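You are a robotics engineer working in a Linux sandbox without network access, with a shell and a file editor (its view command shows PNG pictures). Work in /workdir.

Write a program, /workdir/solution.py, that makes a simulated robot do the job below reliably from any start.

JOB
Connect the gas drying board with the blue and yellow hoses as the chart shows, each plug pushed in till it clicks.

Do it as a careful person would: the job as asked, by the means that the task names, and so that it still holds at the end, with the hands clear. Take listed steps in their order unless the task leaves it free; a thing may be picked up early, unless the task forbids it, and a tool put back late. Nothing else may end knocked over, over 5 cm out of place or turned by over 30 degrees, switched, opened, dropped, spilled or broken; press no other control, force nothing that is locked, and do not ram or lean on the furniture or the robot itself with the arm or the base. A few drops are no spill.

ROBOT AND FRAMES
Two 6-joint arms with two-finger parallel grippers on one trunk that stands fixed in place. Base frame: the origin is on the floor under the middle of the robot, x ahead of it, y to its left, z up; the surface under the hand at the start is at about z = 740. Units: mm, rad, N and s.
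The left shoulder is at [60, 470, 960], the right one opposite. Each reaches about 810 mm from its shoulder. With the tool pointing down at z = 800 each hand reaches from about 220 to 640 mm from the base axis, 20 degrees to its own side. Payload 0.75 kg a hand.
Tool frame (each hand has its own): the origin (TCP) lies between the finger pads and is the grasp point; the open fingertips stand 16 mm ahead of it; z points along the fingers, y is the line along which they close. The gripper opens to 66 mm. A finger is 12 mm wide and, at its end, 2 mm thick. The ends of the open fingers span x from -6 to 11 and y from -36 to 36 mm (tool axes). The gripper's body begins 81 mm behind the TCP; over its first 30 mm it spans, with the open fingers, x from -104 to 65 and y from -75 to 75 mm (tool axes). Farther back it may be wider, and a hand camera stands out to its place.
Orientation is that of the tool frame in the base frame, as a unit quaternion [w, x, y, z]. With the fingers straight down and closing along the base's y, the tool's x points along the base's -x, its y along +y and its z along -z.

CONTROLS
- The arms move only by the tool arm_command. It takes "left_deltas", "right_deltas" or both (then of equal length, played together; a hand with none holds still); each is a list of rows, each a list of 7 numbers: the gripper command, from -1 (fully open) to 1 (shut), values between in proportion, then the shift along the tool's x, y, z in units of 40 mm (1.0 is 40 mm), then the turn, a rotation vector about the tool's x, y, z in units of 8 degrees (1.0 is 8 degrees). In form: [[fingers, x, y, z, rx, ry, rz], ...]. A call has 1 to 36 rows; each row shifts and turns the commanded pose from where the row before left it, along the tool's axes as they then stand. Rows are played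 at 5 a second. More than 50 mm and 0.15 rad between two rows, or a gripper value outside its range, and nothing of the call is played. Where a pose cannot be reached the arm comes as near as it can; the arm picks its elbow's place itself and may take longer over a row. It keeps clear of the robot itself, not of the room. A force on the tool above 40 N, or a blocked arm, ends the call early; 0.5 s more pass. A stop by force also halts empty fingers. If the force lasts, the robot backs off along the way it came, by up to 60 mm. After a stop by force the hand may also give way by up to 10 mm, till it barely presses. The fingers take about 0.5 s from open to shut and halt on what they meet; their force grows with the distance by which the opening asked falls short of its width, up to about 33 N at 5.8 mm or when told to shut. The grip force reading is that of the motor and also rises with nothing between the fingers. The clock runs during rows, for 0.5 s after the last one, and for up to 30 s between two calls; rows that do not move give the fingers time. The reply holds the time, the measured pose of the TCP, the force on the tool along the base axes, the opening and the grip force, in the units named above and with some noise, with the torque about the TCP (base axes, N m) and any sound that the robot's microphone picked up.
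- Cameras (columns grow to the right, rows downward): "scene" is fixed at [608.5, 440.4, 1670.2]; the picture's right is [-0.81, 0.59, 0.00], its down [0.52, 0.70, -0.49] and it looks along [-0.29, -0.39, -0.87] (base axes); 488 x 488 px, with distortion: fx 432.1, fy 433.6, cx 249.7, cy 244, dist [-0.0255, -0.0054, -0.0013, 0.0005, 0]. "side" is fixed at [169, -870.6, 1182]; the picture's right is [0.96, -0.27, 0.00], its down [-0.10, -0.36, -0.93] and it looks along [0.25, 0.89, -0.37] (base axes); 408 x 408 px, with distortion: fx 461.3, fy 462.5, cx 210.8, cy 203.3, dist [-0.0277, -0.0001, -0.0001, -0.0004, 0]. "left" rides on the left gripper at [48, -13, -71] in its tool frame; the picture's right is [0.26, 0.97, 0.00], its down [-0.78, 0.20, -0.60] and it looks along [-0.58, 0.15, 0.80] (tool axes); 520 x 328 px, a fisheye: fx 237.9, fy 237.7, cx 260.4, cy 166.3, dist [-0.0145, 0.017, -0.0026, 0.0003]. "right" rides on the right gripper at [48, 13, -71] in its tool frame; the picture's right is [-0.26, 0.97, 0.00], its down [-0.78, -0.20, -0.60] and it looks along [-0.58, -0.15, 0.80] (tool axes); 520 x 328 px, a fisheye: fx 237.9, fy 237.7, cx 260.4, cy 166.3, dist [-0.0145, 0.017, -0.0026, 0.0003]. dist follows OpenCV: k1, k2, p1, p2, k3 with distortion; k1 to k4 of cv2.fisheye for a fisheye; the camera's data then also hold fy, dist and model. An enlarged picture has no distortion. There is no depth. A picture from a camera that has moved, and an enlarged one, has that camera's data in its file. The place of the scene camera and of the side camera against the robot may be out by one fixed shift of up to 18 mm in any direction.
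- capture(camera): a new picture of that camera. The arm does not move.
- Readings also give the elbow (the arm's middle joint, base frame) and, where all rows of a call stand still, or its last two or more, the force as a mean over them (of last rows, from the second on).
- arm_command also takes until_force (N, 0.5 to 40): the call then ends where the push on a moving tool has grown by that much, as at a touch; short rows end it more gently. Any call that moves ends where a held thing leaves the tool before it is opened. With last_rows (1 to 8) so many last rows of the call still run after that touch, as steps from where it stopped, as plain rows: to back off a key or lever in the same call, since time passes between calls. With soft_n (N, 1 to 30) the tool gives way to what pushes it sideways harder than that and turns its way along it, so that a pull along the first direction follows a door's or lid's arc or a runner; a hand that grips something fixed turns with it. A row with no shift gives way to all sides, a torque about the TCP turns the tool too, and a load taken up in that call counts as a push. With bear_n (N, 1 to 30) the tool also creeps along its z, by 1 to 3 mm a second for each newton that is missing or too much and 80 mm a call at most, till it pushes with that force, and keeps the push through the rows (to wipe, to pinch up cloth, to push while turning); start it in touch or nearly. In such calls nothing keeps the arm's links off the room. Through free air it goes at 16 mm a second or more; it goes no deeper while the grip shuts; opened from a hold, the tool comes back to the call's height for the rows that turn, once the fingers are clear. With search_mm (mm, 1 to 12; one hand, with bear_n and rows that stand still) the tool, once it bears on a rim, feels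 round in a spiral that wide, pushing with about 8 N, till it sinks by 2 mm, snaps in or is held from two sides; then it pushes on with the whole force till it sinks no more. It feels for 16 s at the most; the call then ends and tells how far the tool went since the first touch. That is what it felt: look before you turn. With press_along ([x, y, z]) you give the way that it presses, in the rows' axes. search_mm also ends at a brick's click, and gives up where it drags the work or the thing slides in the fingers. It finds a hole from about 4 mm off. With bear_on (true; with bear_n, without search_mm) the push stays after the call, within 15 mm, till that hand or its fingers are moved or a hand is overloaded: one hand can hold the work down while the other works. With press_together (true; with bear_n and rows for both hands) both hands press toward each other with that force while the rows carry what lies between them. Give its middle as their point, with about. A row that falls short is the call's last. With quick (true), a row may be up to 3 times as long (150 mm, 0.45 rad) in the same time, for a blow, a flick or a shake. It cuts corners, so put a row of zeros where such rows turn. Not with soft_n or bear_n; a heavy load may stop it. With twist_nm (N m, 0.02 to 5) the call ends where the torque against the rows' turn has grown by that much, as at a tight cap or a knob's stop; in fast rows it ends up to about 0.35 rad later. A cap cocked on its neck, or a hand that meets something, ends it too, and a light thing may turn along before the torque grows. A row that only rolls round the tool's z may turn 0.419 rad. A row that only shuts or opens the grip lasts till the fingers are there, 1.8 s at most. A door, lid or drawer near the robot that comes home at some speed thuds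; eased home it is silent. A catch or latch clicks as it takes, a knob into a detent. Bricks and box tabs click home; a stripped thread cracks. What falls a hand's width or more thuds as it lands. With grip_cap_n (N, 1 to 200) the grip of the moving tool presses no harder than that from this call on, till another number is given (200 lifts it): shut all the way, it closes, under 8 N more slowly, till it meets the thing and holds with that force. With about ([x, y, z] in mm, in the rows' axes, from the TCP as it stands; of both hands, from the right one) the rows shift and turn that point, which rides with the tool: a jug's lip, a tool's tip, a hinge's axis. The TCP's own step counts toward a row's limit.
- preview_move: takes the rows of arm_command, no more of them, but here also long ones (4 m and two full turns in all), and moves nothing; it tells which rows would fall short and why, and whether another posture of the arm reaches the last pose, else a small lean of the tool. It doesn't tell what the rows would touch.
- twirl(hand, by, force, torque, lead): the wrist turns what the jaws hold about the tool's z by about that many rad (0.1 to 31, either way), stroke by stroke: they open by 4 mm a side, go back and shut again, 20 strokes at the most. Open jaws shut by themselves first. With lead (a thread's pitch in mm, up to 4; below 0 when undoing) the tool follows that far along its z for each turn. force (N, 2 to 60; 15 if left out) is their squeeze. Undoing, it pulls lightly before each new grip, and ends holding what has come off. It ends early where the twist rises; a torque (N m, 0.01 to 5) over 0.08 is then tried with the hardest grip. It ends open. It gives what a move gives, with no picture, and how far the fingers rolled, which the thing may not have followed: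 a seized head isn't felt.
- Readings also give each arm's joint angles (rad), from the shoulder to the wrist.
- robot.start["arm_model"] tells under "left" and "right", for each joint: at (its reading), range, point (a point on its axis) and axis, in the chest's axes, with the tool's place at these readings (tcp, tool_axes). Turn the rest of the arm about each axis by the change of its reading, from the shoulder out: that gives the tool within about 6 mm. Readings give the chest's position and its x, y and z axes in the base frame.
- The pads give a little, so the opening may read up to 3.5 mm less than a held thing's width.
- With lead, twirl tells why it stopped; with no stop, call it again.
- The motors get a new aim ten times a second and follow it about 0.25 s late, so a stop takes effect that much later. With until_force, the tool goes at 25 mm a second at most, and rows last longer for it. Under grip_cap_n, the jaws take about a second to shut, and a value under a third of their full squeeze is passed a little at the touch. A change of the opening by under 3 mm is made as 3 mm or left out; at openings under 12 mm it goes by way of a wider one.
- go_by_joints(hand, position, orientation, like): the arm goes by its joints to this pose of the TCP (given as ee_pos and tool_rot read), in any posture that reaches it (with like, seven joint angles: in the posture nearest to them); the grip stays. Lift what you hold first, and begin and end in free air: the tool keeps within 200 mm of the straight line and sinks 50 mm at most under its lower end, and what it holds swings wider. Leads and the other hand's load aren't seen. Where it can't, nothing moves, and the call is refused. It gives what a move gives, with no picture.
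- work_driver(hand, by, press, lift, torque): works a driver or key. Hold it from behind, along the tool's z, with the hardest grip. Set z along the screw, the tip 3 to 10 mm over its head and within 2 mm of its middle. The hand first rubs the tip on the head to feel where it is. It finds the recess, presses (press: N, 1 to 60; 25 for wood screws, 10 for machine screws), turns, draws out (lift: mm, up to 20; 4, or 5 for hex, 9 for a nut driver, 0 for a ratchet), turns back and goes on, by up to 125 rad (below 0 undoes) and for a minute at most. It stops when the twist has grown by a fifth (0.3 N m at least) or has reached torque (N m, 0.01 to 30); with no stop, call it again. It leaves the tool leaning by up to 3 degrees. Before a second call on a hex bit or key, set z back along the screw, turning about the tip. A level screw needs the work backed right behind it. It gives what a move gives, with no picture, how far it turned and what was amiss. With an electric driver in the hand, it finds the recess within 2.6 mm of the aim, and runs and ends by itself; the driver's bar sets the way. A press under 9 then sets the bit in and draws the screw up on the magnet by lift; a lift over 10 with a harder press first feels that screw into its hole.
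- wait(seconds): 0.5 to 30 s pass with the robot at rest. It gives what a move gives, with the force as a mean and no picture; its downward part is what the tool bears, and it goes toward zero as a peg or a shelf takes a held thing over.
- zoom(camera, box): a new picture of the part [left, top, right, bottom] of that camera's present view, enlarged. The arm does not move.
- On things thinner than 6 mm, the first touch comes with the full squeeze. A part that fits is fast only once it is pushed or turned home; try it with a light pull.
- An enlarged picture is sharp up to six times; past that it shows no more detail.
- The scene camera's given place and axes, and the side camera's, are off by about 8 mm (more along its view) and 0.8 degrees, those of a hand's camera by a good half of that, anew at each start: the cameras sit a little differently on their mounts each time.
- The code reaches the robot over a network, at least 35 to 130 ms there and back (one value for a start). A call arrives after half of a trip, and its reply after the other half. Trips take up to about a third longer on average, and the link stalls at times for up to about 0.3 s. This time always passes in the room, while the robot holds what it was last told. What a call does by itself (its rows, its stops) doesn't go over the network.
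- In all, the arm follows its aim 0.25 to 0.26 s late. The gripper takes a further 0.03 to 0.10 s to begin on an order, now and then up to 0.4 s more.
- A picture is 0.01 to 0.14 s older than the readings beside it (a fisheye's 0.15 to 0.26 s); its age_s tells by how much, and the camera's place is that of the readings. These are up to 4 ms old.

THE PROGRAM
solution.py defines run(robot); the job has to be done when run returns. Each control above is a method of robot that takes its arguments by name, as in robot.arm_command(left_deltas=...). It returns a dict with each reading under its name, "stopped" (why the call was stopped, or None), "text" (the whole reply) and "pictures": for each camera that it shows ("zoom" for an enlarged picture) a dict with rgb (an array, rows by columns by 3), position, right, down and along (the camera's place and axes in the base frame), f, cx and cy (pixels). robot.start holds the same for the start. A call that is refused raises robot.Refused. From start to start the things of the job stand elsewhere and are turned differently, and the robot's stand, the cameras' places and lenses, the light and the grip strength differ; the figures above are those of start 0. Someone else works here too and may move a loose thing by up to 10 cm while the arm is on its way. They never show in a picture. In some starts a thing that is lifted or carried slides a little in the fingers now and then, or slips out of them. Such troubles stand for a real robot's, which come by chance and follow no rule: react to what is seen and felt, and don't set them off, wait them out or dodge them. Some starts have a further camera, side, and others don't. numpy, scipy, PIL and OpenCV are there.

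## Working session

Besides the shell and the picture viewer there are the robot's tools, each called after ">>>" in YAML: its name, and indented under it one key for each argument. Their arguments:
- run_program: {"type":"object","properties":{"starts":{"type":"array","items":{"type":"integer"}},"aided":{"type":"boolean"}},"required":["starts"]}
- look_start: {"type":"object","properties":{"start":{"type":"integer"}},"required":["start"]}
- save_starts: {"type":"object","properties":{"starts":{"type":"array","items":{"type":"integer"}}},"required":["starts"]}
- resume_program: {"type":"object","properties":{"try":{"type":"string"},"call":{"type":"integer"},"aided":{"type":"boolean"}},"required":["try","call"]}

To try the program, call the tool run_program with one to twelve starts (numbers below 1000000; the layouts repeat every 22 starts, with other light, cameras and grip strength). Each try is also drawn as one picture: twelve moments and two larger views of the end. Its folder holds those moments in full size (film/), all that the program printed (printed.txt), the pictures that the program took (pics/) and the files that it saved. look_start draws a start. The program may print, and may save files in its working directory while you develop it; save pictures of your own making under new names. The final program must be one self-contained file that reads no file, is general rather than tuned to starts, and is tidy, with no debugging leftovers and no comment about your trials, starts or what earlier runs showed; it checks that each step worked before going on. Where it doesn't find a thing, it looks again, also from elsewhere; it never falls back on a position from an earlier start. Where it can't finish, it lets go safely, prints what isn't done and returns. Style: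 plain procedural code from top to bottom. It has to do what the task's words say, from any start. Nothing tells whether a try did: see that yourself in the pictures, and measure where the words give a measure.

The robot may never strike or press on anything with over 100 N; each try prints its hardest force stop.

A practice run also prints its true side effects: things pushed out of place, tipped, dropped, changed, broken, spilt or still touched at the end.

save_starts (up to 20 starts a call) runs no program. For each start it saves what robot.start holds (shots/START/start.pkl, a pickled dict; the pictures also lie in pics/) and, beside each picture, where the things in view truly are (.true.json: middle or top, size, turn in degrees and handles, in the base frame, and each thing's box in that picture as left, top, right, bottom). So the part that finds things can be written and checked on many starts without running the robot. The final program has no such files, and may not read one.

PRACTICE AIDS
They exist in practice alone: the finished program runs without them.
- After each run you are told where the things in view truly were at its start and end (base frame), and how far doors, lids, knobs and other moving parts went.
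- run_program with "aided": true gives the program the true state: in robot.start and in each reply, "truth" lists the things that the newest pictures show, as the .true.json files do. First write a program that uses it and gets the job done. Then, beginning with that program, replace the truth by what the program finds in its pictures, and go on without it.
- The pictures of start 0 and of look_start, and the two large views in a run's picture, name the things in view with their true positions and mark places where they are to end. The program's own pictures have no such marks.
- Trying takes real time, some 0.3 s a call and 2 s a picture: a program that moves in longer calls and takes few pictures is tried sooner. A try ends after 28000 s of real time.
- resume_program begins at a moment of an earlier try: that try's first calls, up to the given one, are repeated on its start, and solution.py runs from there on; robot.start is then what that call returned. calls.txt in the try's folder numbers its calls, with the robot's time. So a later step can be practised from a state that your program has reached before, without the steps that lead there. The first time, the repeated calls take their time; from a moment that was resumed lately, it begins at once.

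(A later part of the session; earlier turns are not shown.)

```bash
cd /workdir && for r in 9 15 13; do echo "## $r"; grep -E "=====|DROP|fallen|pinch|closer|STOPPED|blocked|adrift|refused" runs/031_start$r/notes.txt | cut -c1-190; done
```

```text
## 9
30 ===== blue ['SILICA OUT', 'SIEVE IN']
101 ===== yellow ['CARBON OUT', 'OUTLET CELL']
116 DROP right (1, 'take_other_end', 0.99, 1, 0) [ 338.15  -47.86 1219.91]
134 fallen [ 42.69 -31.36  16.21] [397.56 -51.09 756.21] [-0.19  0.98 -0.  ] 1.01 0.48
134 fallen [ 33.02 -27.32  33.12] [387.78 -47.34 773.12] [ 0.51  0.12 -0.85] 0.7 0.19
134 fallen [-15.71  -0.5   16.68] [338.27 -21.98 756.68] [ 1.   -0.09  0.02] 0.69 0.45
198 ===== yellow ['AIR B', 'CARBON IN']
244 fallen [ 42.61 -31.06  15.95] [397.33 -50.69 755.95] [-0.24  0.97  0.03] 0.97 0.45
244 fallen [   0.37 -150.87   44.08] [ 358.6  -171.68  784.08] [-0.22 -0.12  0.97] 0.8 0.26
244 fallen [-16.99  -1.62  18.51] [336.89 -23.   758.51] [ 0.99  0.01 -0.12] 0.73 0.37
244 fallen [ 32.62 -24.99  35.96] [387.16 -44.92 775.96] [ 0.42  0.04 -0.9 ] 0.66 0.18
244 fallen [100.58 -22.67  97.85] [455.03 -40.61 837.85] [-0.82  0.28  0.5 ] 0.47 0.28
245 ===== blue ['METER OUT', 'SILICA IN']
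260 DROP left (3, 'take_other_end', 0.85, 1, 0) [ 376.89  229.54 1223.18]
328 STOPPED stopped in row 28 (right hand): the force on the tool passed its limit at 40 N (the readings are from after the stop); the commanded pose is now the measured one
363 ===== blue ['AIR A', 'METER IN']
378 DROP left (4, 'take_other_end', 0.99, 1, 0) [ 335.58   24.43 1223.13]
395 fallen [-74.2 -68.    8.1] [281.89 -90.91 748.1 ] [-0.52  0.86 -0.  ] 1.11 0.53
395 fallen [35.8  54.54 25.54] [388.28  34.78 765.54] [-0.64 -0.4   0.66] 0.61 0.2
395 fallen [ 7.42 26.87 39.4 ] [360.72   6.3  779.4 ] [-0.61  0.06  0.79] 0.58 0.33
395 fallen [  0.1   28.25 101.42] [353.36   7.46 841.42] [-0.13  0.12 -0.98] 0.51 0.16
395 fallen [-80.33 -57.85  26.91] [275.47 -80.94 766.91] [ 0.34 -0.24 -0.91] 0.49 0.11
395 fallen [96.62 77.76 94.86] [448.4   59.76 834.86] [ 0.59 -0.33 -0.74] 0.46 0.27
395 fallen [44.73 57.34 11.66] [397.13  37.83 751.66] [-0.46  0.01  0.89] 0.45 0.29
395 pinch right [281.89 -90.91 748.1 ] 0.1 [ 0. -0. -1.] [-0.86 -0.52 -0.  ]
399 closer [-1.59  0.39  0.06] 0.72
422 fallen [ 6.9  27.36 41.19] [360.22   6.81 781.19] [-0.62  0.02  0.78] 0.54 0.3
422 fallen [ -0.6   27.95 103.06] [352.71   7.18 843.06] [-0.16  0.1  -0.98] 0.47 0.19
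493 ===== blue ['SIEVE OUT', 'FILTER IN']
567 ===== blue ['FILTER OUT', 'OUTLET OVEN']
582 DROP right (6, 'take_other_end', 0.99, 1, 0) [ 329.85  -49.26 1234.67]
600 fallen [ 51.92 -55.15  22.49] [407.81 -74.01 762.49] [-0.71  0.59  0.39] 0.74 0.44
600 fallen [ 59.72 -54.63  11.79] [415.6  -73.26 751.79] [-0.79  0.6   0.15] 0.53 0.25
600 fallen [ 7.22 26.97 40.33] [360.79   6.8  780.33] [-0.61  0.05  0.79] 0.49 0.33
600 fallen [31.22 14.19 15.16] [385.15  -5.29 755.16] [ 0.2  -0.38 -0.9 ] 0.49 0.22
600 fallen [35.05 51.83 19.73] [387.9   32.44 759.73] [ 0.28 -0.02  0.96] 0.49 0.21
600 fallen [11.39 55.85 28.84] [364.13  35.79 768.84] [-0.49  0.3   0.82] 0.49 0.19
600 fallen [-6.81 49.92 77.92] [346.11  29.34 817.92] [ 0.15  0.36 -0.92] 0.48 0.21
600 fallen [ 13.93 -18.01  36.39] [368.79 -37.97 776.39] [ 0.55 -0.07  0.83] 0.47 0.2
600 fallen [19.51 17.   37.64] [373.36  -2.82 777.64] [ 0.49  0.05 -0.87] 0.46 0.17
600 fallen [-47.55  86.14  33.26] [304.35  64.39 773.26] [ 0.66 -0.18  0.73] 0.46 0.18
645 fallen [ 51.52 -55.31  23.36] [407.41 -74.12 763.36] [-0.72  0.59  0.37] 0.73 0.4
645 fallen [17.19 20.39 35.38] [370.93   0.56 775.38] [ 0.35  0.35 -0.87] 0.55 0.17
645 fallen [ 7.12 63.67 41.84] [359.62  43.53 781.84] [-0.65 -0.19  0.74] 0.5 0.3
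645 fallen [ 62.24 -61.81   7.89] [418.32 -80.31 747.89] [-0.29  0.03  0.96] 0.5 0.26
645 fallen [ 11.05 -18.3   35.99] [365.9  -38.29 775.99] [ 0.89 -0.34  0.31] 0.48 0.19
645 fallen [29.18 24.98 14.06] [382.78   5.5  754.06] [ 0.05 -0.92  0.38] 0.48 0.23
645 fallen [34.2  50.26 19.64] [387.07  30.91 759.64] [0.34 0.04 0.94] 0.48 0.23
645 fallen [-13.38  50.42  84.17] [339.5   29.7  824.17] [ 0.35  0.3  -0.89] 0.46 0.19
645 fallen [114.01 116.14  92.53] [464.95  99.06 832.53] [-0.55 -0.4  -0.73] 0.46 0.16
660 ===== yellow ['AIR B', 'CARBON IN']
706 fallen [   2.36 -152.83   40.88] [ 361.18 -172.94  780.88] [-0.22  0.08  0.97] 0.83 0.31
706 fallen [ 97.77 -19.59  96.79] [452.68 -36.99 836.79] [-0.58  0.15  0.8 ] 0.57 0.26
706 fallen [-14.56   4.06  25.06] [339.72 -16.6  765.06] [ 0.58 -0.05 -0.82] 0.49 0.18
706 fallen [ 31.65 -45.42  26.27] [387.35 -64.73 766.27] [ 0.62  0.32 -0.72] 0.46 0.18
706 pinch right [ 361.18 -172.94  780.88] 1.74 [ 0.71  0.   -0.71] [ 0.1  -0.99  0.1 ]
711 closer [-2.7   0.75 -0.68] 0.29
723 adrift right [-1.77 -0.84  0.39  1.32 -0.44  1.73]
770 fallen [   2.14 -151.62   41.25] [ 360.95 -171.74  781.25] [-0.23 -0.03  0.97] 0.8 0.29
770 fallen [ 93.93 -13.32  94.85] [448.69 -30.83 834.85] [-0.53 -0.22  0.82] 0.57 0.29
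770 fallen [-14.95   4.35  25.84] [339.34 -16.33 765.84] [ 0.58 -0.07 -0.81] 0.47 0.17
771 ===== blue ['FILTER OUT', 'OUTLET OVEN']
816 fallen [ 51.93 -54.96  22.22] [407.93 -73.64 762.22] [-0.71  0.57  0.4 ] 0.74 0.48
816 fallen [18.34 20.45 33.83] [372.16   0.76 773.83] [ 0.38  0.3  -0.87] 0.56 0.18
816 fallen [ 67.7  -61.06  11.3 ] [423.87 -79.28 751.3 ] [-0.75 -0.06  0.66] 0.5 0.29
816 fallen [12.42 57.5  28.05] [365.15  37.62 768.05] [-0.38  0.19  0.91] 0.48 0.19
816 fallen [ 14.06 -17.85  37.07] [369.   -37.65 777.07] [ 0.52 -0.06  0.85] 0.48 0.19
816 fallen [-10.85  52.45  78.15] [342.04  31.9  818.15] [ 0.33  0.31 -0.89] 0.47 0.21
816 fallen [32.76 51.09 20.47] [385.68  31.81 760.47] [0.29 0.08 0.95] 0.47 0.19
816 fallen [29.28 18.71 14.81] [383.14  -0.66 754.81] [ 0.39 -0.51 -0.76] 0.47 0.2
816 fallen [  97.99 -125.16   99.69] [ 456.01 -142.47  839.69] [-0.63  0.56  0.53] 0.46 0.19
## 15
30 ===== blue ['SILICA OUT', 'SIEVE IN']
92 ===== yellow ['CARBON OUT', 'OUTLET CELL']
107 DROP right (1, 'take_other_end', 0.99, 1, 0) [ 438.88  -43.44 1221.88]
123 fallen [39.04 -2.7  20.46] [501.86 -19.45 760.46] [-0.16 -0.94  0.3 ] 1.08 0.51
123 fallen [28.55 -5.23 39.67] [491.71 -23.14 779.67] [ 0.42 -0.03 -0.91] 0.65 0.19
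123 fallen [43.43 14.12  6.87] [504.32  -2.24 746.87] [-0.04 -0.61  0.79] 0.62 0.23
123 fallen [  -8.99 -115.29   56.63] [ 466.84 -136.73  796.63] [ 0.5   0.74 -0.45] 0.55 0.2
123 fallen [55.76 -6.64  5.36] [518.91 -21.48 745.36] [-0.77 -0.09  0.63] 0.54 0.21
190 ===== yellow ['AIR B', 'CARBON IN']
234 fallen [38.95 -2.81 20.06] [501.5  -19.13 760.06] [-0.17 -0.94  0.3 ] 1.07 0.43
234 fallen [25.81 -4.04 35.35] [488.58 -21.83 775.35] [ 0.71 -0.02 -0.7 ] 0.7 0.26
234 fallen [43.04 10.19 10.26] [504.1   -5.75 750.26] [ 0.01 -0.77  0.64] 0.62 0.2
234 fallen [ 92.13 -74.88  95.24] [562.49 -84.73 835.24] [-0.82 -0.49  0.31] 0.56 0.24
234 fallen [ -11.41 -116.74   61.08] [ 464.34 -138.02  801.08] [ 0.4   0.81 -0.42] 0.55 0.2
234 fallen [   7.64 -152.86   24.99] [ 487.36 -171.76  764.99] [-0.16 -0.08  0.98] 0.52 0.21
234 fallen [   0.6  -113.63   33.22] [ 475.92 -133.57  773.22] [-0.25 -0.46  0.85] 0.45 0.18
235 ===== blue ['METER OUT', 'SILICA IN']
250 DROP left (3, 'take_other_end', 0.85, 1, 0) [ 477.39  217.38 1221.48]
265 fallen [102.05  93.56 100.57] [553.35  83.75 840.57] [-0.7  -0.71  0.08] 0.51 0.21
332 ===== blue ['AIR A', 'METER IN']
348 DROP left (4, 'take_other_end', 0.99, 1, 0) [ 436.96   26.84 1220.67]
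363 fallen [-57.78  63.52  17.07] [397.89  36.13 757.07] [ 0.74 -0.34  0.58] 1.1 0.51
363 fallen [49.57 38.58 18.25] [507.36  23.47 758.25] [-0.13  0.95  0.27] 0.99 0.56
363 fallen [38.39 39.18 35.92] [496.19  22.81 775.92] [ 0.33  0.38 -0.87] 0.55 0.29
363 fallen [ 6.95 35.07 40.22] [465.41  15.17 780.22] [-0.43 -0.52  0.74] 0.54 0.31
363 fallen [111.72 109.79  95.91] [561.07 101.24 835.91] [ 0.09 -0.01 -1.  ] 0.5 0.21
363 fallen [ 98.03 -84.34  97.52] [569.4  -93.18 837.52] [-0.72  0.05  0.69] 0.5 0.31
363 fallen [46.66 73.56 26.7 ] [500.52  57.9  766.7 ] [ 0.12 -0.96 -0.23] 0.49 0.21
363 fallen [-59.09  54.81  30.26] [397.57  27.32 770.26] [ 0.15  0.48 -0.86] 0.47 0.13
363 fallen [ 4.58 32.35 95.61] [463.37  12.2  835.61] [-0.21 -0.2  -0.96] 0.47 0.21
363 fallen [-29.05  58.63  52.62] [426.98  34.51 792.62] [ 0.5   0.56 -0.66] 0.46 0.2
363 pinch left [397.89  36.13 757.07] 0.68 [ 0.26  0.   -0.97] [0.35 0.93 0.1 ]
367 closer [0.4  0.6  0.91] 0.54
389 fallen [ 7.34 29.97 40.93] [466.33  10.18 780.93] [-0.57 -0.18  0.8 ] 0.55 0.28
389 fallen [115.99 114.04  92.4 ] [564.81 105.97 832.4 ] [-0.27 -0.45 -0.85] 0.52 0.22
457 ===== blue ['SIEVE OUT', 'FILTER IN']
525 ===== blue ['FILTER OUT', 'OUTLET OVEN']
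542 DROP right (6, 'take_other_end', 0.99, 1, 0) [ 440.09  -41.26 1220.68]
558 fallen [19.53 -6.96 30.22] [482.89 -24.61 770.22] [-0.55  0.57  0.61] 0.67 0.34
558 fallen [-5.2   3.94 31.78] [457.09 -16.57 771.78] [ 0.94 -0.1  -0.33] 0.64 0.22
558 fallen [-12.14  39.74  75.16] [446.16  18.22 815.16] [0.35 0.86 0.37] 0.62 0.2
558 fallen [  9.58 108.8   81.93] [459.94  89.28 821.93] [ 0.09 -0.95 -0.3 ] 0.58 0.21
558 fallen [ 2.96 73.99 99.1 ] [457.29  53.95 839.1 ] [ 0.16  0.76 -0.63] 0.55 0.22
558 fallen [ -4.22 105.31  93.22] [446.63  84.27 833.22] [-0.52 -0.73  0.45] 0.54 0.19
558 fallen [ 28.24 -11.    11.95] [492.   -27.64 751.95] [ 0.82 -0.05  0.57] 0.52 0.23
558 fallen [115.68 113.97  92.58] [564.78 106.39 832.58] [-0.28 -0.48 -0.83] 0.52 0.22
558 fallen [ 7.03 29.3  40.22] [466.38  10.01 780.22] [-0.46 -0.18  0.87] 0.52 0.23
558 fallen [26.48 66.12 51.65] [481.55  48.79 791.65] [-0.27  0.93  0.25] 0.51 0.2
558 fallen [ 4.59 66.14 44.72] [459.8   46.34 784.72] [-0.41 -0.4   0.82] 0.51 0.28
558 fallen [14.67 53.17 40.79] [471.28  34.59 780.79] [-0.11 -0.17  0.98] 0.51 0.25
558 fallen [ 109.97 -118.97   89.05] [ 585.39 -125.7   829.05] [-0.77  0.14  0.62] 0.5 0.18
558 fallen [30.43 86.54 40.12] [483.17  69.52 780.12] [-0.52  0.09  0.85] 0.49 0.22
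558 fallen [10.2  87.5  84.42] [462.96  68.19 824.42] [ 0.44 -0.3  -0.85] 0.49 0.18
558 fallen [-32.3   70.3  126.59] [422.68  46.31 866.59] [ 0.78 -0.   -0.63] 0.49 0.2
558 fallen [-10.44  58.88  81.43] [445.69  37.43 821.43] [ 0.7  -0.6  -0.39] 0.48 0.18
558 fallen [44.98 20.11 29.41] [505.13   5.16 769.41] [ 0.03 -0.66 -0.75] 0.48 0.17
558 fallen [ 15.66 -20.91  47.  ] [480.62 -38.91 787.  ] [0.91 0.36 0.17] 0.47 0.19
558 fallen [53.44 38.62 17.89] [511.44  24.5  757.89] [-0.2  -0.93  0.32] 0.47 0.24
558 fallen [ 19.07 103.01  61.63] [470.03  84.61 801.63] [-0.09 -0.87 -0.48] 0.47 0.18
558 fallen [-21.95  -6.86  95.82] [441.67 -29.19 835.82] [ 0.37  0.35 -0.86] 0.46 0.14
558 fallen [-27.3   85.67 111.07] [425.9   62.15 851.07] [ 0.93  0.06 -0.37] 0.46 0.17
601 fallen [19.52 -6.91 27.86] [482.91 -24.48 767.86] [-0.55  0.58  0.6 ] 0.65 0.33
601 fallen [ 3.81  4.7  36.29] [465.99 -14.72 776.29] [-0.13  0.78  0.61] 0.63 0.12
601 fallen [-12.01  39.57  75.6 ] [446.33  18.15 815.6 ] [0.36 0.87 0.35] 0.61 0.2
601 fallen [  5.6  104.46  82.35] [456.51  84.61 822.35] [ 0.58 -0.52 -0.63] 0.59 0.24
601 fallen [ 4.04 73.69 96.61] [458.43  53.86 836.61] [ 0.18  0.76 -0.62] 0.58 0.23
601 fallen [18.68 86.8  67.98] [471.5   68.54 807.98] [-0.54 -0.84  0.03] 0.57 0.17
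601 fallen [ 33.85 -14.09  12.71] [497.96 -29.99 752.71] [ 0.7   0.62 -0.36] 0.55 0.16
601 fallen [ 7.1  29.86 40.74] [466.42  10.66 780.74] [-0.57 -0.18  0.8 ] 0.54 0.26
601 fallen [116.   113.97  92.36] [565.12 106.52 832.36] [-0.29 -0.53 -0.8 ] 0.52 0.21
601 fallen [15.86 54.79 33.15] [472.31  36.41 773.15] [0.34 0.85 0.4 ] 0.52 0.18
601 fallen [-15.69  72.91  85.11] [438.92  50.85 825.11] [-0.38 -0.68  0.63] 0.52 0.17
601 fallen [ 111.75 -117.38   86.65] [ 587.03 -123.83  826.65] [-0.75  0.04  0.67] 0.51 0.16
601 fallen [ 13.47 116.15  66.19] [463.01  97.12 806.19] [ 0.32 -0.94 -0.13] 0.51 0.25
601 fallen [-20.58  17.1   97.11] [440.36  -5.15 837.11] [ 0.39  0.29 -0.88] 0.51 0.22
601 fallen [ -8.37  93.59 103.51] [443.86  72.24 843.51] [ 0.3   0.61 -0.73] 0.51 0.16
601 fallen [42.8  20.38 29.64] [502.96   5.26 769.64] [-0.18 -0.72 -0.67] 0.5 0.17
601 fallen [100.35 -86.48  98.47] [572.21 -94.41 838.47] [-0.82  0.3   0.49] 0.5 0.25
601 fallen [ 5.93 70.11 41.95] [460.72  50.51 781.95] [-0.36 -0.59  0.73] 0.5 0.25
601 fallen [27.52 75.95 44.9 ] [481.51  58.76 784.9 ] [-0.51 -0.64  0.57] 0.5 0.17
601 fallen [-19.49  52.83  98.51] [437.4   30.47 838.51] [ 0.36  0.36 -0.86] 0.49 0.14
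601 fallen [  97.63 -120.03   98.61] [ 573.29 -128.05  838.61] [-0.71  0.17  0.68] 0.47 0.3
601 fallen [-13.98 -11.17  86.73] [450.1  -32.49 826.73] [ 0.52 -0.51 -0.69] 0.47 0.15
601 fallen [-6.59 -0.94 47.4 ] [456.29 -21.49 787.4 ] [-0.02  0.92  0.39] 0.46 0.16
601 fallen [  6.14 -26.21  43.23] [471.79 -45.16 783.23] [ 0.38  0.55 -0.75] 0.46 0.28
601 fallen [  0.68 -25.86  95.99] [466.33 -45.44 835.99] [-0.  -0.1 -1. ] 0.46 0.23
601 fallen [17.22  5.51 14.59] [479.23 -12.4  754.59] [-0.77 -0.13  0.62] 0.46 0.24
614 ===== yellow ['AIR B', 'CARBON IN']
658 fallen [   0.19 -150.98   38.58] [ 479.99 -169.77  778.58] [-0.12 -0.12  0.99] 0.84 0.24
658 fallen [35.86  0.55 28.02] [498.31 -15.18 768.02] [ 0.46 -0.46 -0.76] 0.62 0.27
658 fallen [ -10.32 -117.37   61.34] [ 465.74 -137.57  801.34] [ 0.48  0.8  -0.37] 0.58 0.19
658 fallen [ 80.88 -76.54 101.22] [551.75 -86.69 841.22] [ 0.76 -0.3  -0.58] 0.57 0.16
658 fallen [ 95.46 -18.16  97.59] [559.64 -27.04 837.59] [-0.61  0.07  0.79] 0.54 0.22
658 fallen [   4.89 -112.72   42.4 ] [ 480.34 -131.22  782.4 ] [-0.56 -0.17  0.81] 0.52 0.23
658 fallen [   6.66 -153.63   23.84] [ 486.72 -171.68  763.84] [-0.09 -0.11  0.99] 0.51 0.21
658 fallen [   1.29 -153.01   84.74] [ 481.31 -171.67  824.74] [-0.04  0.09 -1.  ] 0.47 0.21
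659 ===== blue ['FILTER OUT', 'OUTLET OVEN']
702 fallen [19.51 -6.96 27.89] [482.82 -24.54 767.89] [-0.56  0.56  0.6 ] 0.68 0.35
702 fallen [-0.61  5.69 39.1 ] [461.4  -14.24 779.1 ] [-0.27  0.65  0.72] 0.65 0.16
702 fallen [-11.79  46.75  80.83] [445.66  25.3  820.83] [ 0.52  0.84 -0.12] 0.58 0.16
702 fallen [29.88 -8.02  7.38] [493.24 -24.42 747.38] [ 0.34 -0.31  0.89] 0.57 0.19
702 fallen [14.17 85.69 72.31] [467.06  66.92 812.31] [-0.47 -0.88  0.  ] 0.57 0.17
702 fallen [  0.28  66.9  104.9 ] [455.38  46.68 844.9 ] [ 0.16  0.77 -0.61] 0.56 0.18
702 fallen [ 6.34 38.26 44.7 ] [464.64  18.91 784.7 ] [0.34 0.84 0.41] 0.56 0.17
702 fallen [113.65 110.13  95.55] [563.15 102.42 835.55] [ 0.14 -0.13 -0.98] 0.54 0.2
702 fallen [  6.43 108.08  82.51] [456.84  88.29 822.51] [-0.53 -0.78  0.32] 0.54 0.19
702 fallen [ 112.73 -114.54   94.  ] [ 587.59 -120.92  834.  ] [-0.74  0.2  -0.64] 0.53 0.2
702 fallen [-20.38  90.83 107.75] [432.15  68.13 847.75] [ 0.7   0.26 -0.67] 0.52 0.24
702 fallen [ -5.97 105.41  95.74] [444.83  84.24 835.74] [-0.46 -0.59  0.66] 0.52 0.21
702 fallen [ 2.9  83.57 97.12] [456.1   63.54 837.12] [ 0.18  0.78 -0.6 ] 0.52 0.26
702 fallen [-17.    72.65  86.84] [437.57  50.44 826.84] [-0.46 -0.53  0.72] 0.5 0.2
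702 fallen [21.59 58.73 30.09] [477.48  40.96 770.09] [-0.45 -0.6   0.66] 0.5 0.14
702 fallen [25.51 70.77 53.62] [480.01  53.37 793.62] [-0.29  0.92  0.27] 0.49 0.19
702 fallen [-22.03  18.96 100.32] [438.62  -3.47 840.32] [ 0.35  0.26 -0.9 ] 0.49 0.25
702 fallen [46.98 23.5  30.77] [506.68   8.82 770.77] [ 0.48 -0.52 -0.7 ] 0.48 0.22
< truncated lines 189-345 >
...7 0.18
708 fallen [ 6.34 26.75 40.77] [429.85 157.12 780.77] [-0.56  0.05  0.83] 0.55 0.28
708 fallen [50.58 30.01 26.21] [473.46 165.19 766.21] [ 0.23 -0.64 -0.74] 0.51 0.27
708 fallen [111.57 116.45  90.41] [524.65 257.77 830.41] [-0.83 -0.2   0.51] 0.5 0.15
708 fallen [51.43 13.49 17.43] [476.11 148.86 757.43] [0.09 0.95 0.29] 0.48 0.27
708 fallen [-58.22  16.68  31.92] [366.77 140.06 771.92] [ 0.42  0.26 -0.87] 0.48 0.19
708 fallen [41.21 35.42 46.18] [463.56 169.54 786.18] [ 0.52 -0.03 -0.86] 0.46 0.16
708 pinch left [372.56 149.44 755.8 ] 1.51 [ 0.22 -0.13 -0.97] [0.82 0.56 0.12]
712 closer [-0.33  0.38  0.98] 0.76
716 blocked [-15.5  11.   17.5]
730 fallen [-51.95  25.6   16.81] [372.03 149.59 756.81] [ 0.56 -0.83  0.01] 1.15 0.61
730 fallen [ 37.63 -75.87  16.16] [472.15  58.51 756.16] [ 0.08  1.   -0.03] 0.85 0.47
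730 fallen [ 30.44 -77.09  31.24] [465.14  56.52 771.24] [ 0.37 -0.39 -0.85] 0.59 0.28
730 fallen [ 5.97 24.8  41.64] [429.69 155.12 781.64] [-0.57  0.2   0.8 ] 0.55 0.29
730 fallen [50.79 30.57 26.6 ] [473.62 165.75 766.6 ] [ 0.13 -0.7  -0.7 ] 0.5 0.3
730 fallen [44.11 43.53 44.2 ] [465.56 177.91 784.2 ] [ 0.29 -0.73 -0.62] 0.49 0.24
730 fallen [-57.5   20.43  30.42] [367.08 143.85 770.42] [ 0.53 -0.02 -0.85] 0.48 0.17
730 fallen [-35.61  -6.61  20.14] [391.79 119.36 760.14] [-0.5   0.84  0.2 ] 0.48 0.16
730 fallen [110.89 115.05  98.83] [524.14 256.29 838.83] [-0.67 -0.5  -0.55] 0.47 0.18
730 fallen [51.19 14.23 17.67] [475.8  149.56 757.67] [0.05 0.94 0.33] 0.47 0.28
730 fallen [55.25 -3.    5.32] [481.71 132.87 745.32] [ 0.36  0.37 -0.86] 0.45 0.25
730 pinch left [372.03 149.59 756.81] 1.43 [ 0.13 -0.22 -0.97] [ 0.83  0.56 -0.02]
734 closer [-0.67  1.38  1.53] 0.73
735 STOPPED stopped in row 5 (left hand): the force on the tool passed its limit at 43 N (the readings are from after the stop); the commanded pose is now the measured one
735 blocked [-0.2 -1.   1.6]
749 fallen [-52.11  24.76  16.56] [371.99 148.74 756.56] [ 0.58 -0.81 -0.01] 1.13 0.6
749 fallen [ 37.39 -75.84  16.54] [471.94  58.52 756.54] [-0.04  1.   -0.05] 0.86 0.39
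749 fallen [ 6.71 25.06 40.63] [430.43 155.46 780.63] [-0.59  0.18  0.79] 0.54 0.29
749 fallen [-57.17  30.95  40.14] [366.29 154.34 780.14] [ 0.42 -0.4  -0.81] 0.51 0.2
749 fallen [51.17 30.95 26.56] [473.98 166.17 766.56] [ 0.14 -0.69 -0.71] 0.51 0.31
749 fallen [ 24.57 -76.6   38.97] [459.28  56.36 778.97] [ 0.53 -0.07 -0.84] 0.51 0.23
749 fallen [43.59 43.32 44.27] [465.09 177.63 784.27] [ 0.26 -0.74 -0.62] 0.5 0.24
749 fallen [ 99.68 116.02  99.01] [512.91 256.03 839.01] [-0.84  0.49 -0.25] 0.48 0.16
749 fallen [54.33 -3.11  5.55] [480.83 132.66 745.55] [ 0.34  0.36 -0.87] 0.46 0.22
749 fallen [50.84 12.94 17.56] [475.61 148.23 757.56] [0.13 0.96 0.25] 0.45 0.28
749 pinch left [371.99 148.74 756.56] 1.4 [ 0.22 -0.13 -0.97] [0.81 0.58 0.11]
753 closer [-0.37  0.88  0.87] 0.77
756 blocked [-12.1   8.7  17.5]
770 fallen [-51.65  24.93  15.88] [372.47 148.97 755.88] [ 0.59 -0.81 -0.01] 1.15 0.6
770 fallen [ 37.89 -76.27  15.6 ] [472.52  58.15 755.6 ] [ 0.09  1.   -0.03] 0.87 0.44
770 fallen [ 6.56 26.65 40.87] [430.13 157.03 780.87] [-0.57  0.05  0.82] 0.58 0.31
770 fallen [ 27.58 -77.75  34.  ] [462.43  55.56 774.  ] [ 0.53 -0.11 -0.84] 0.57 0.23
770 fallen [113.6  116.09  99.04] [526.78 257.62 839.04] [-0.63 -0.42 -0.65] 0.5 0.2
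770 fallen [47.47 28.04 27.16] [470.65 162.88 767.16] [ 0.22 -0.68 -0.7 ] 0.49 0.26
770 fallen [-58.53  30.83  41.96] [364.98 154.09 781.96] [ 0.42 -0.34 -0.84] 0.49 0.16
770 fallen [44.02 43.2  44.35] [465.57 177.57 784.35] [ 0.28 -0.72 -0.63] 0.49 0.24
770 fallen [52.82 11.74 15.34] [477.75 147.27 755.34] [0.04 0.95 0.32] 0.47 0.25
770 pinch left [372.47 148.97 755.88] 1.45 [ 0.22 -0.13 -0.97] [0.81 0.58 0.11]
774 closer [-0.54  0.09  1.11] 0.78
778 blocked [-14.4  11.6  16.8]
792 fallen [-51.91  24.63  16.18] [372.25 148.68 756.18] [ 0.58 -0.82 -0.01] 1.13 0.55
792 fallen [ 37.41 -76.26  16.21] [472.06  58.15 756.21] [ 0.08  1.   -0.03] 0.88 0.45
792 fallen [ 28.79 -72.26  32.04] [463.06  61.18 772.04] [ 0.51  0.18 -0.84] 0.57 0.21
792 fallen [ 6.58 24.54 40.43] [430.4  154.97 780.43] [-0.61  0.2   0.77] 0.56 0.31
792 fallen [112.08 110.77  98.  ] [525.86 252.21 838.  ] [-0.23 -0.15 -0.96] 0.5 0.21
792 fallen [-57.16  30.64  40.14] [366.38 154.08 780.14] [ 0.41 -0.39 -0.82] 0.49 0.21
792 fallen [49.06 29.27 26.78] [472.12 164.31 766.78] [ 0.29 -0.59 -0.75] 0.47 0.27
792 fallen [51.48 12.15 16.8 ] [476.39 147.57 756.8 ] [0.06 0.95 0.31] 0.47 0.28
792 fallen [41.02 34.96 46.26] [463.5  169.09 786.26] [ 0.52 -0.03 -0.85] 0.47 0.16
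792 pinch left [372.25 148.68 756.18] 1.43 [ 0.22 -0.13 -0.97] [0.81 0.57 0.11]
796 closer [-0.28  0.66  0.96] 0.76
799 blocked [-12.4   9.   18.8]
813 fallen [-52.22  24.45  16.4 ] [371.97 148.5  756.4 ] [ 0.58 -0.82 -0.  ] 1.1 0.51
813 fallen [ 37.38 -76.49  16.05] [472.06  57.95 756.05] [ 0.09  1.   -0.04] 0.87 0.41
813 fallen [ 28.2  -72.72  33.68] [462.52  60.69 773.68] [ 0.49  0.24 -0.84] 0.6 0.25
813 fallen [ 5.81 24.43 41.7 ] [429.66 154.82 781.7 ] [-0.57  0.19  0.8 ] 0.52 0.27
813 fallen [109.2  112.53 100.86] [522.8  253.68 840.86] [-0.34 -0.24 -0.91] 0.49 0.22
813 fallen [-57.42  30.9   39.85] [366.1  154.34 779.85] [ 0.42 -0.41 -0.81] 0.48 0.2
813 fallen [36.24 55.66 58.41] [456.49 189.18 798.41] [-0.45 -0.89 -0.03] 0.47 0.25
813 fallen [45.7  28.23 29.16] [468.89 162.95 769.16] [ 0.25 -0.65 -0.72] 0.46 0.26
813 fallen [43.55 43.61 44.94] [465.07 178.01 784.94] [ 0.32 -0.7  -0.64] 0.46 0.26
813 pinch left [371.97 148.5  756.4 ] 1.37 [ 0.13 -0.22 -0.97] [ 0.82  0.58 -0.02]
817 closer [0.28 0.82 0.35] 0.76
818 STOPPED stopped in row 4 (left hand): the force on the tool passed its limit at 40 N (the readings are from after the stop); the commanded pose is now the measured one
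818 blocked [ 0.2 -1.5  2.6]
832 fallen [-51.93  24.59  16.3 ] [372.26 148.68 756.3 ] [ 0.58 -0.81 -0.01] 1.14 0.61
832 fallen [ 36.2  -76.33  18.54] [470.89  57.99 758.54] [-0.2   0.93  0.32] 0.85 0.32
832 fallen [ 5.98 24.61 41.57] [429.82 155.02 781.57] [-0.58  0.21  0.79] 0.54 0.28
832 fallen [ 24.31 -76.63  39.06] [459.1   56.39 779.06] [ 0.53 -0.06 -0.85] 0.52 0.23
832 fallen [-57.45  31.02  40.23] [366.07 154.46 780.23] [ 0.43 -0.4  -0.81] 0.49 0.2
832 fallen [49.87 13.72 19.29] [474.64 148.99 759.29] [0.07 0.95 0.3 ] 0.48 0.26
832 fallen [43.3  42.62 44.66] [464.94 177.01 784.66] [ 0.27 -0.73 -0.63] 0.48 0.26
832 fallen [109.91 112.98  99.98] [523.47 254.22 839.98] [-0.36 -0.29 -0.89] 0.47 0.2
832 pinch left [372.26 148.68 756.3 ] 1.42 [ 0.22 -0.13 -0.97] [0.81 0.58 0.11]
836 closer [-0.56  0.78  1.13] 0.78
840 blocked [-10.9   6.2  20.7]
854 fallen [-51.81  24.72  16.27] [372.39 148.84 756.27] [ 0.57 -0.82 -0.02] 1.14 0.56
854 fallen [ 37.76 -76.18  16.01] [472.45  58.34 756.01] [ 0.08  1.   -0.04] 0.86 0.47
854 fallen [ 28.55 -76.09  32.43] [463.28  57.42 772.43] [ 0.51  0.06 -0.86] 0.57 0.22
854 fallen [ 6.66 24.89 41.03] [430.5  155.39 781.03] [-0.6   0.2   0.78] 0.53 0.28
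854 fallen [-58.26  30.85  41.48] [365.31 154.23 781.48] [ 0.42 -0.32 -0.85] 0.5 0.16
854 fallen [46.68 34.88 33.11] [469.19 169.71 773.11] [ 0.2  -0.66 -0.72] 0.48 0.27
854 fallen [51.31 13.11 17.38] [476.16 148.56 757.38] [0.11 0.96 0.28] 0.47 0.27
854 fallen [111.2  114.01  98.06] [524.67 255.4  838.06] [-0.68 -0.53 -0.51] 0.46 0.19
854 fallen [-34.74  -7.45  18.54] [392.87 118.72 758.54] [-0.5   0.83  0.25] 0.45 0.16
854 pinch left [372.39 148.84 756.27] 1.45 [ 0.22 -0.13 -0.97] [0.81 0.57 0.11]
858 closer [-0.64  0.73  1.31] 0.77
862 blocked [-12.5   9.3  17.2]
876 fallen [-51.86  24.7   16.3 ] [372.37 148.82 756.3 ] [ 0.58 -0.81 -0.01] 1.13 0.61
876 fallen [ 37.79 -76.15  16.15] [472.5   58.38 756.15] [ 0.    1.   -0.04] 0.86 0.4
876 fallen [ 6.32 26.47 40.19] [430.01 156.95 780.19] [-0.56  0.07  0.82] 0.55 0.3
876 fallen [ 24.65 -77.37  38.44] [459.58  55.74 778.44] [ 0.54 -0.12 -0.84] 0.5 0.19
876 fallen [52.03 31.34 26.49] [474.91 166.79 766.49] [ 0.15 -0.68 -0.71] 0.5 0.31
876 fallen [-57.78  30.8   40.59] [365.82 154.25 780.59] [ 0.43 -0.34 -0.84] 0.49 0.18
876 fallen [45.73  1.23 20.25] [471.94 136.16 760.25] [ 0.69  0.25 -0.68] 0.48 0.2
876 fallen [110.45 118.33  89.2 ] [523.47 259.64 829.2 ] [-0.76 -0.26  0.59] 0.47 0.14
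876 fallen [40.36 34.89 46.59] [462.92 169.04 786.59] [ 0.54 -0.01 -0.84] 0.45 0.16
876 pinch left [372.37 148.82 756.3 ] 1.43 [ 0.22 -0.13 -0.97] [0.81 0.58 0.11]
880 closer [-0.38  0.43  0.93] 0.78
882 blocked [-10.5   7.6  16.8]
896 fallen [-51.92  24.91  16.38] [372.31 149.04 756.38] [ 0.58 -0.81 -0.01] 1.14 0.6
896 fallen [ 37.61 -76.11  16.17] [472.34  58.4  756.17] [ 0.07  1.   -0.03] 0.86 0.46
896 fallen [ 28.57 -79.17  32.75] [463.69  54.37 772.75] [ 0.47  0.03 -0.88] 0.59 0.23
896 fallen [ 5.88 24.56 41.79] [429.8  155.01 781.79] [-0.56  0.22  0.8 ] 0.55 0.32
896 fallen [-57.46  31.37  40.99] [366.1  154.86 780.99] [ 0.43 -0.4  -0.81] 0.5 0.2
896 fallen [49.91 13.76 19.26] [474.75 149.08 759.26] [0.08 0.95 0.32] 0.49 0.26
896 fallen [50.   35.51 31.6 ] [472.46 170.71 771.6 ] [ 0.11 -0.72 -0.68] 0.48 0.26
896 fallen [55.16 -3.73  6.11] [481.88 132.27 746.11] [ 0.41  0.31 -0.86] 0.47 0.26
896 fallen [110.85 114.71  97.46] [524.29 256.09 837.46] [-0.59 -0.41 -0.7 ] 0.45 0.2
896 pinch left [372.31 149.04 756.38] 1.42 [ 0.22 -0.13 -0.97] [0.81 0.58 0.11]
900 closer [ 0.18 -0.16  0.26] 0.76
902 blocked [-11.    8.4  16.5]
916 fallen [-52.09  24.77  16.53] [372.17 148.86 756.53] [ 0.57 -0.82 -0.  ] 1.12 0.54
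916 fallen [ 35.34 -76.97  19.77] [470.19  57.28 759.77] [-0.23  0.89  0.39] 0.85 0.3
916 fallen [ 6.05 24.75 41.61] [429.96 155.19 781.61] [-0.58  0.18  0.79] 0.53 0.29
916 fallen [-57.55  31.18  40.5 ] [366.04 154.63 780.5 ] [ 0.42 -0.41 -0.81] 0.5 0.19
916 fallen [ 42.4  -85.37   7.76] [478.12  49.7  747.76] [-0.48  0.18  0.86] 0.5 0.24
916 fallen [110.55 111.47 100.15] [524.36 252.8  840.15] [-0.37 -0.19 -0.91] 0.49 0.21
916 fallen [52.07 32.21 27.77] [474.89 167.63 767.77] [ 0.33 -0.58 -0.75] 0.48 0.28
916 fallen [44.65 11.06 25.07] [469.83 145.8  765.07] [-0.3   0.66  0.68] 0.48 0.19
916 fallen [40.13 34.44 46.19] [462.78 168.54 786.19] [ 0.5  -0.09 -0.86] 0.47 0.16
916 pinch left [372.17 148.86 756.53] 1.41 [ 0.22 -0.13 -0.97] [0.82 0.57 0.11]
920 closer [-0.14  0.54  0.89] 0.77
923 blocked [-13.9  11.8  15.8]
926 ===== blue ['SIEVE OUT', 'FILTER IN']
991 ===== blue ['FILTER OUT', 'OUTLET OVEN']
1006 DROP right (6, 'take_other_end', 0.99, 1, 0) [ 398.44   25.15 1216.28]
1022 fallen [-51.96  24.65  16.37] [372.3  148.79 756.37] [ 0.59 -0.81 -0.  ] 1.08 0.57
1022 fallen [-68.85 -70.55   8.3 ] [365.92  52.32 748.3 ] [ 0.49 -0.87 -0.  ] 1.01 0.55
1022 fallen [ 46.42 -77.18  16.33] [481.22  58.32 756.33] [-0.23  0.97 -0.05] 0.98 0.32
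1022 fallen [-14.07 -87.8   19.23] [422.25  41.16 759.23] [-1.    0.05  0.04] 0.59 0.32
1022 fallen [ 54.57 -95.47   8.69] [491.32  41.04 748.69] [-0.55  0.79  0.28] 0.57 0.23
1022 fallen [ 32.63 -76.92  31.24] [467.48  57.08 771.24] [ 0.73 -0.39 -0.56] 0.57 0.18
1022 fallen [ 5.76 26.33 41.96] [429.48 156.77 781.96] [-0.57  0.06  0.82] 0.54 0.31
1022 fallen [50.32 25.48 21.47] [473.87 160.79 761.47] [ 0.3  -0.65 -0.7 ] 0.52 0.25
1022 fallen [109.8  115.85  91.4 ] [523.11 257.12 831.4 ] [-0.78 -0.16  0.61] 0.5 0.15
1022 fallen [-76.52 -67.42  27.31] [357.95  54.59 767.31] [ 0.35 -0.34 -0.87] 0.49 0.17
1022 fallen [39.66 57.29 57.63] [459.8  191.25 797.63] [ 0.35 -0.36 -0.86] 0.47 0.24
1022 fallen [-55.14  27.24  35.55] [368.85 151.02 775.55] [ 0.38 -0.35 -0.86] 0.47 0.21
1022 fallen [55.05 -2.55  7.9 ] [481.64 133.46 747.9 ] [-0.5   0.54  0.67] 0.46 0.23
1022 pinch left [365.92  52.32 748.3 ] 0.33 [ 0.    0.26 -0.97] [0.87 0.48 0.13]
1026 closer [ 2.03 -1.33 -2.51] 0.37
1047 fallen [ 46.37 -77.04  15.35] [481.16  58.44 755.35] [-0.22  0.97 -0.04] 0.95 0.3
1047 fallen [-53.71  24.52  18.94] [370.59 148.45 758.94] [ 0.69 -0.69 -0.22] 0.93 0.37
1047 fallen [ 53.51 -96.1    9.11] [490.33  40.27 749.11] [-0.55  0.82  0.19] 0.59 0.23
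1047 fallen [-10.26 -40.24  75.26] [420.84  88.82 815.26] [ 0.3   0.4  -0.87] 0.58 0.22
1047 fallen [ 33.3  -70.89  32.75] [467.49  63.11 772.75] [ 0.5  -0.57 -0.65] 0.58 0.22
1047 fallen [ 5.73 25.09 41.85] [429.6  155.51 781.85] [-0.56  0.19  0.81] 0.57 0.32
1047 fallen [ -0.42 -33.74 104.23] [429.92  96.36 844.23] [-0.16 -0.05 -0.99] 0.54 0.21
1047 fallen [-61.06  10.85  37.68] [364.77 134.05 777.68] [ 0.74 -0.48 -0.47] 0.53 0.2
1047 fallen [50.05 25.76 21.94] [473.58 161.02 761.94] [ 0.33 -0.61 -0.73] 0.52 0.26
1047 fallen [111.71 109.86  95.9 ] [525.69 251.35 835.9 ] [-0.24 -0.19 -0.95] 0.51 0.2
1047 fallen [54.87 -1.99  8.31] [481.4  133.96 748.31] [-0.52  0.54  0.67] 0.47 0.24
1047 fallen [ 10.7  -40.8  123.88] [441.74  90.56 863.88] [ 0.9  -0.43  0.04] 0.46 0.19
1047 fallen [42.38 33.54 43.71] [465.11 167.91 783.71] [ 0.49 -0.21 -0.85] 0.46 0.17
1047 fallen [ 114.47 -114.17   92.66] [552.91  28.97 832.66] [-0.2   0.36 -0.91] 0.45 0.24
1047 fallen [-59.25  33.85  34.19] [364.05 157.12 774.19] [ 0.4  -0.33 -0.85] 0.45 0.19
1047 pinch left [370.59 148.45 758.94] 0.79 [ 0.  0. -1.] [0.71 0.71 0.  ]
1051 closer [ 0.97  2.   -0.78] 0.31
1052 blocked [-5.5  4.9 27. ]
1066 fallen [-50.73  27.26  16.02] [373.26 151.51 756.02] [ 0.48 -0.88 -0.03] 1.0 0.47
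1066 fallen [ 46.53 -77.9   15.69] [481.43  57.61 755.69] [-0.21  0.98 -0.05] 0.94 0.33
1066 fallen [-12.79 -35.82  82.8 ] [417.87  92.96 822.8 ] [ 0.55  0.   -0.83] 0.59 0.12
1066 fallen [ 34.23 -75.18  32.87] [468.9   58.97 772.87] [ 0.56 -0.11 -0.82] 0.58 0.17
1066 fallen [ 54.1  -98.36  10.3 ] [491.19  38.1  750.3 ] [-0.45  0.86  0.22] 0.58 0.25
1066 fallen [-35.74  -4.99  15.92] [391.68 121.1  755.92] [-0.49  0.85  0.21] 0.56 0.22
1066 fallen [21.69 -2.2  16.71] [448.46 130.15 756.71] [ 0.26 -0.02  0.96] 0.51 0.19
1066 fallen [46.91 26.34 30.58] [470.41 161.27 770.58] [ 0.44  0.83 -0.33] 0.51 0.26
1066 fallen [ 8.8  25.25 37.3 ] [432.64 156.02 777.3 ] [-0.66  0.11  0.75] 0.49 0.28
1066 fallen [-13.12  15.75  73.95] [411.9  144.19 813.95] [ 0.56  0.05 -0.82] 0.48 0.2
1066 fallen [111.21 111.07 100.14] [525.06 252.52 840.14] [-0.37 -0.17 -0.91] 0.48 0.24
1066 fallen [-63.24  42.46  25.44] [359.16 165.26 765.44] [ 0.51 -0.55 -0.65] 0.47 0.16
1066 fallen [53.3  -2.35 11.28] [479.9  133.45 751.28] [-0.51  0.57  0.64] 0.47 0.25
1066 fallen [  8.43 -44.45 125.23] [439.9   86.7  865.23] [-0.64  0.26 -0.72] 0.46 0.23
1066 fallen [35.35 -5.77 32.66] [462.43 128.09 772.66] [ 0.39  0.63 -0.67] 0.45 0.18
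1066 pinch left [373.26 151.51 756.02] 2.83 [ 0.61  0.35 -0.71] [0.63 0.32 0.71]
1070 closer [-2.65 -0.31  2.18] 0.54
1091 fallen [ 6.05 28.74 41.75] [429.56 159.19 781.75] [-0.57 -0.09  0.82] 0.5 0.31
1091 fallen [109.82 110.58  99.95] [523.77 251.88 839.95] [-0.24 -0.04 -0.97] 0.48 0.21
1091 fallen [ -6.08 -21.53  78.56] [423.   107.89 818.56] [ 0.46 -0.39 -0.8 ] 0.47 0.19
1091 fallen [  3.03 -30.35  95.76] [433.01 100.12 835.76] [-0.17  0.1  -0.98] 0.47 0.19
1168 ===== blue ['AIR A', 'METER IN']
```

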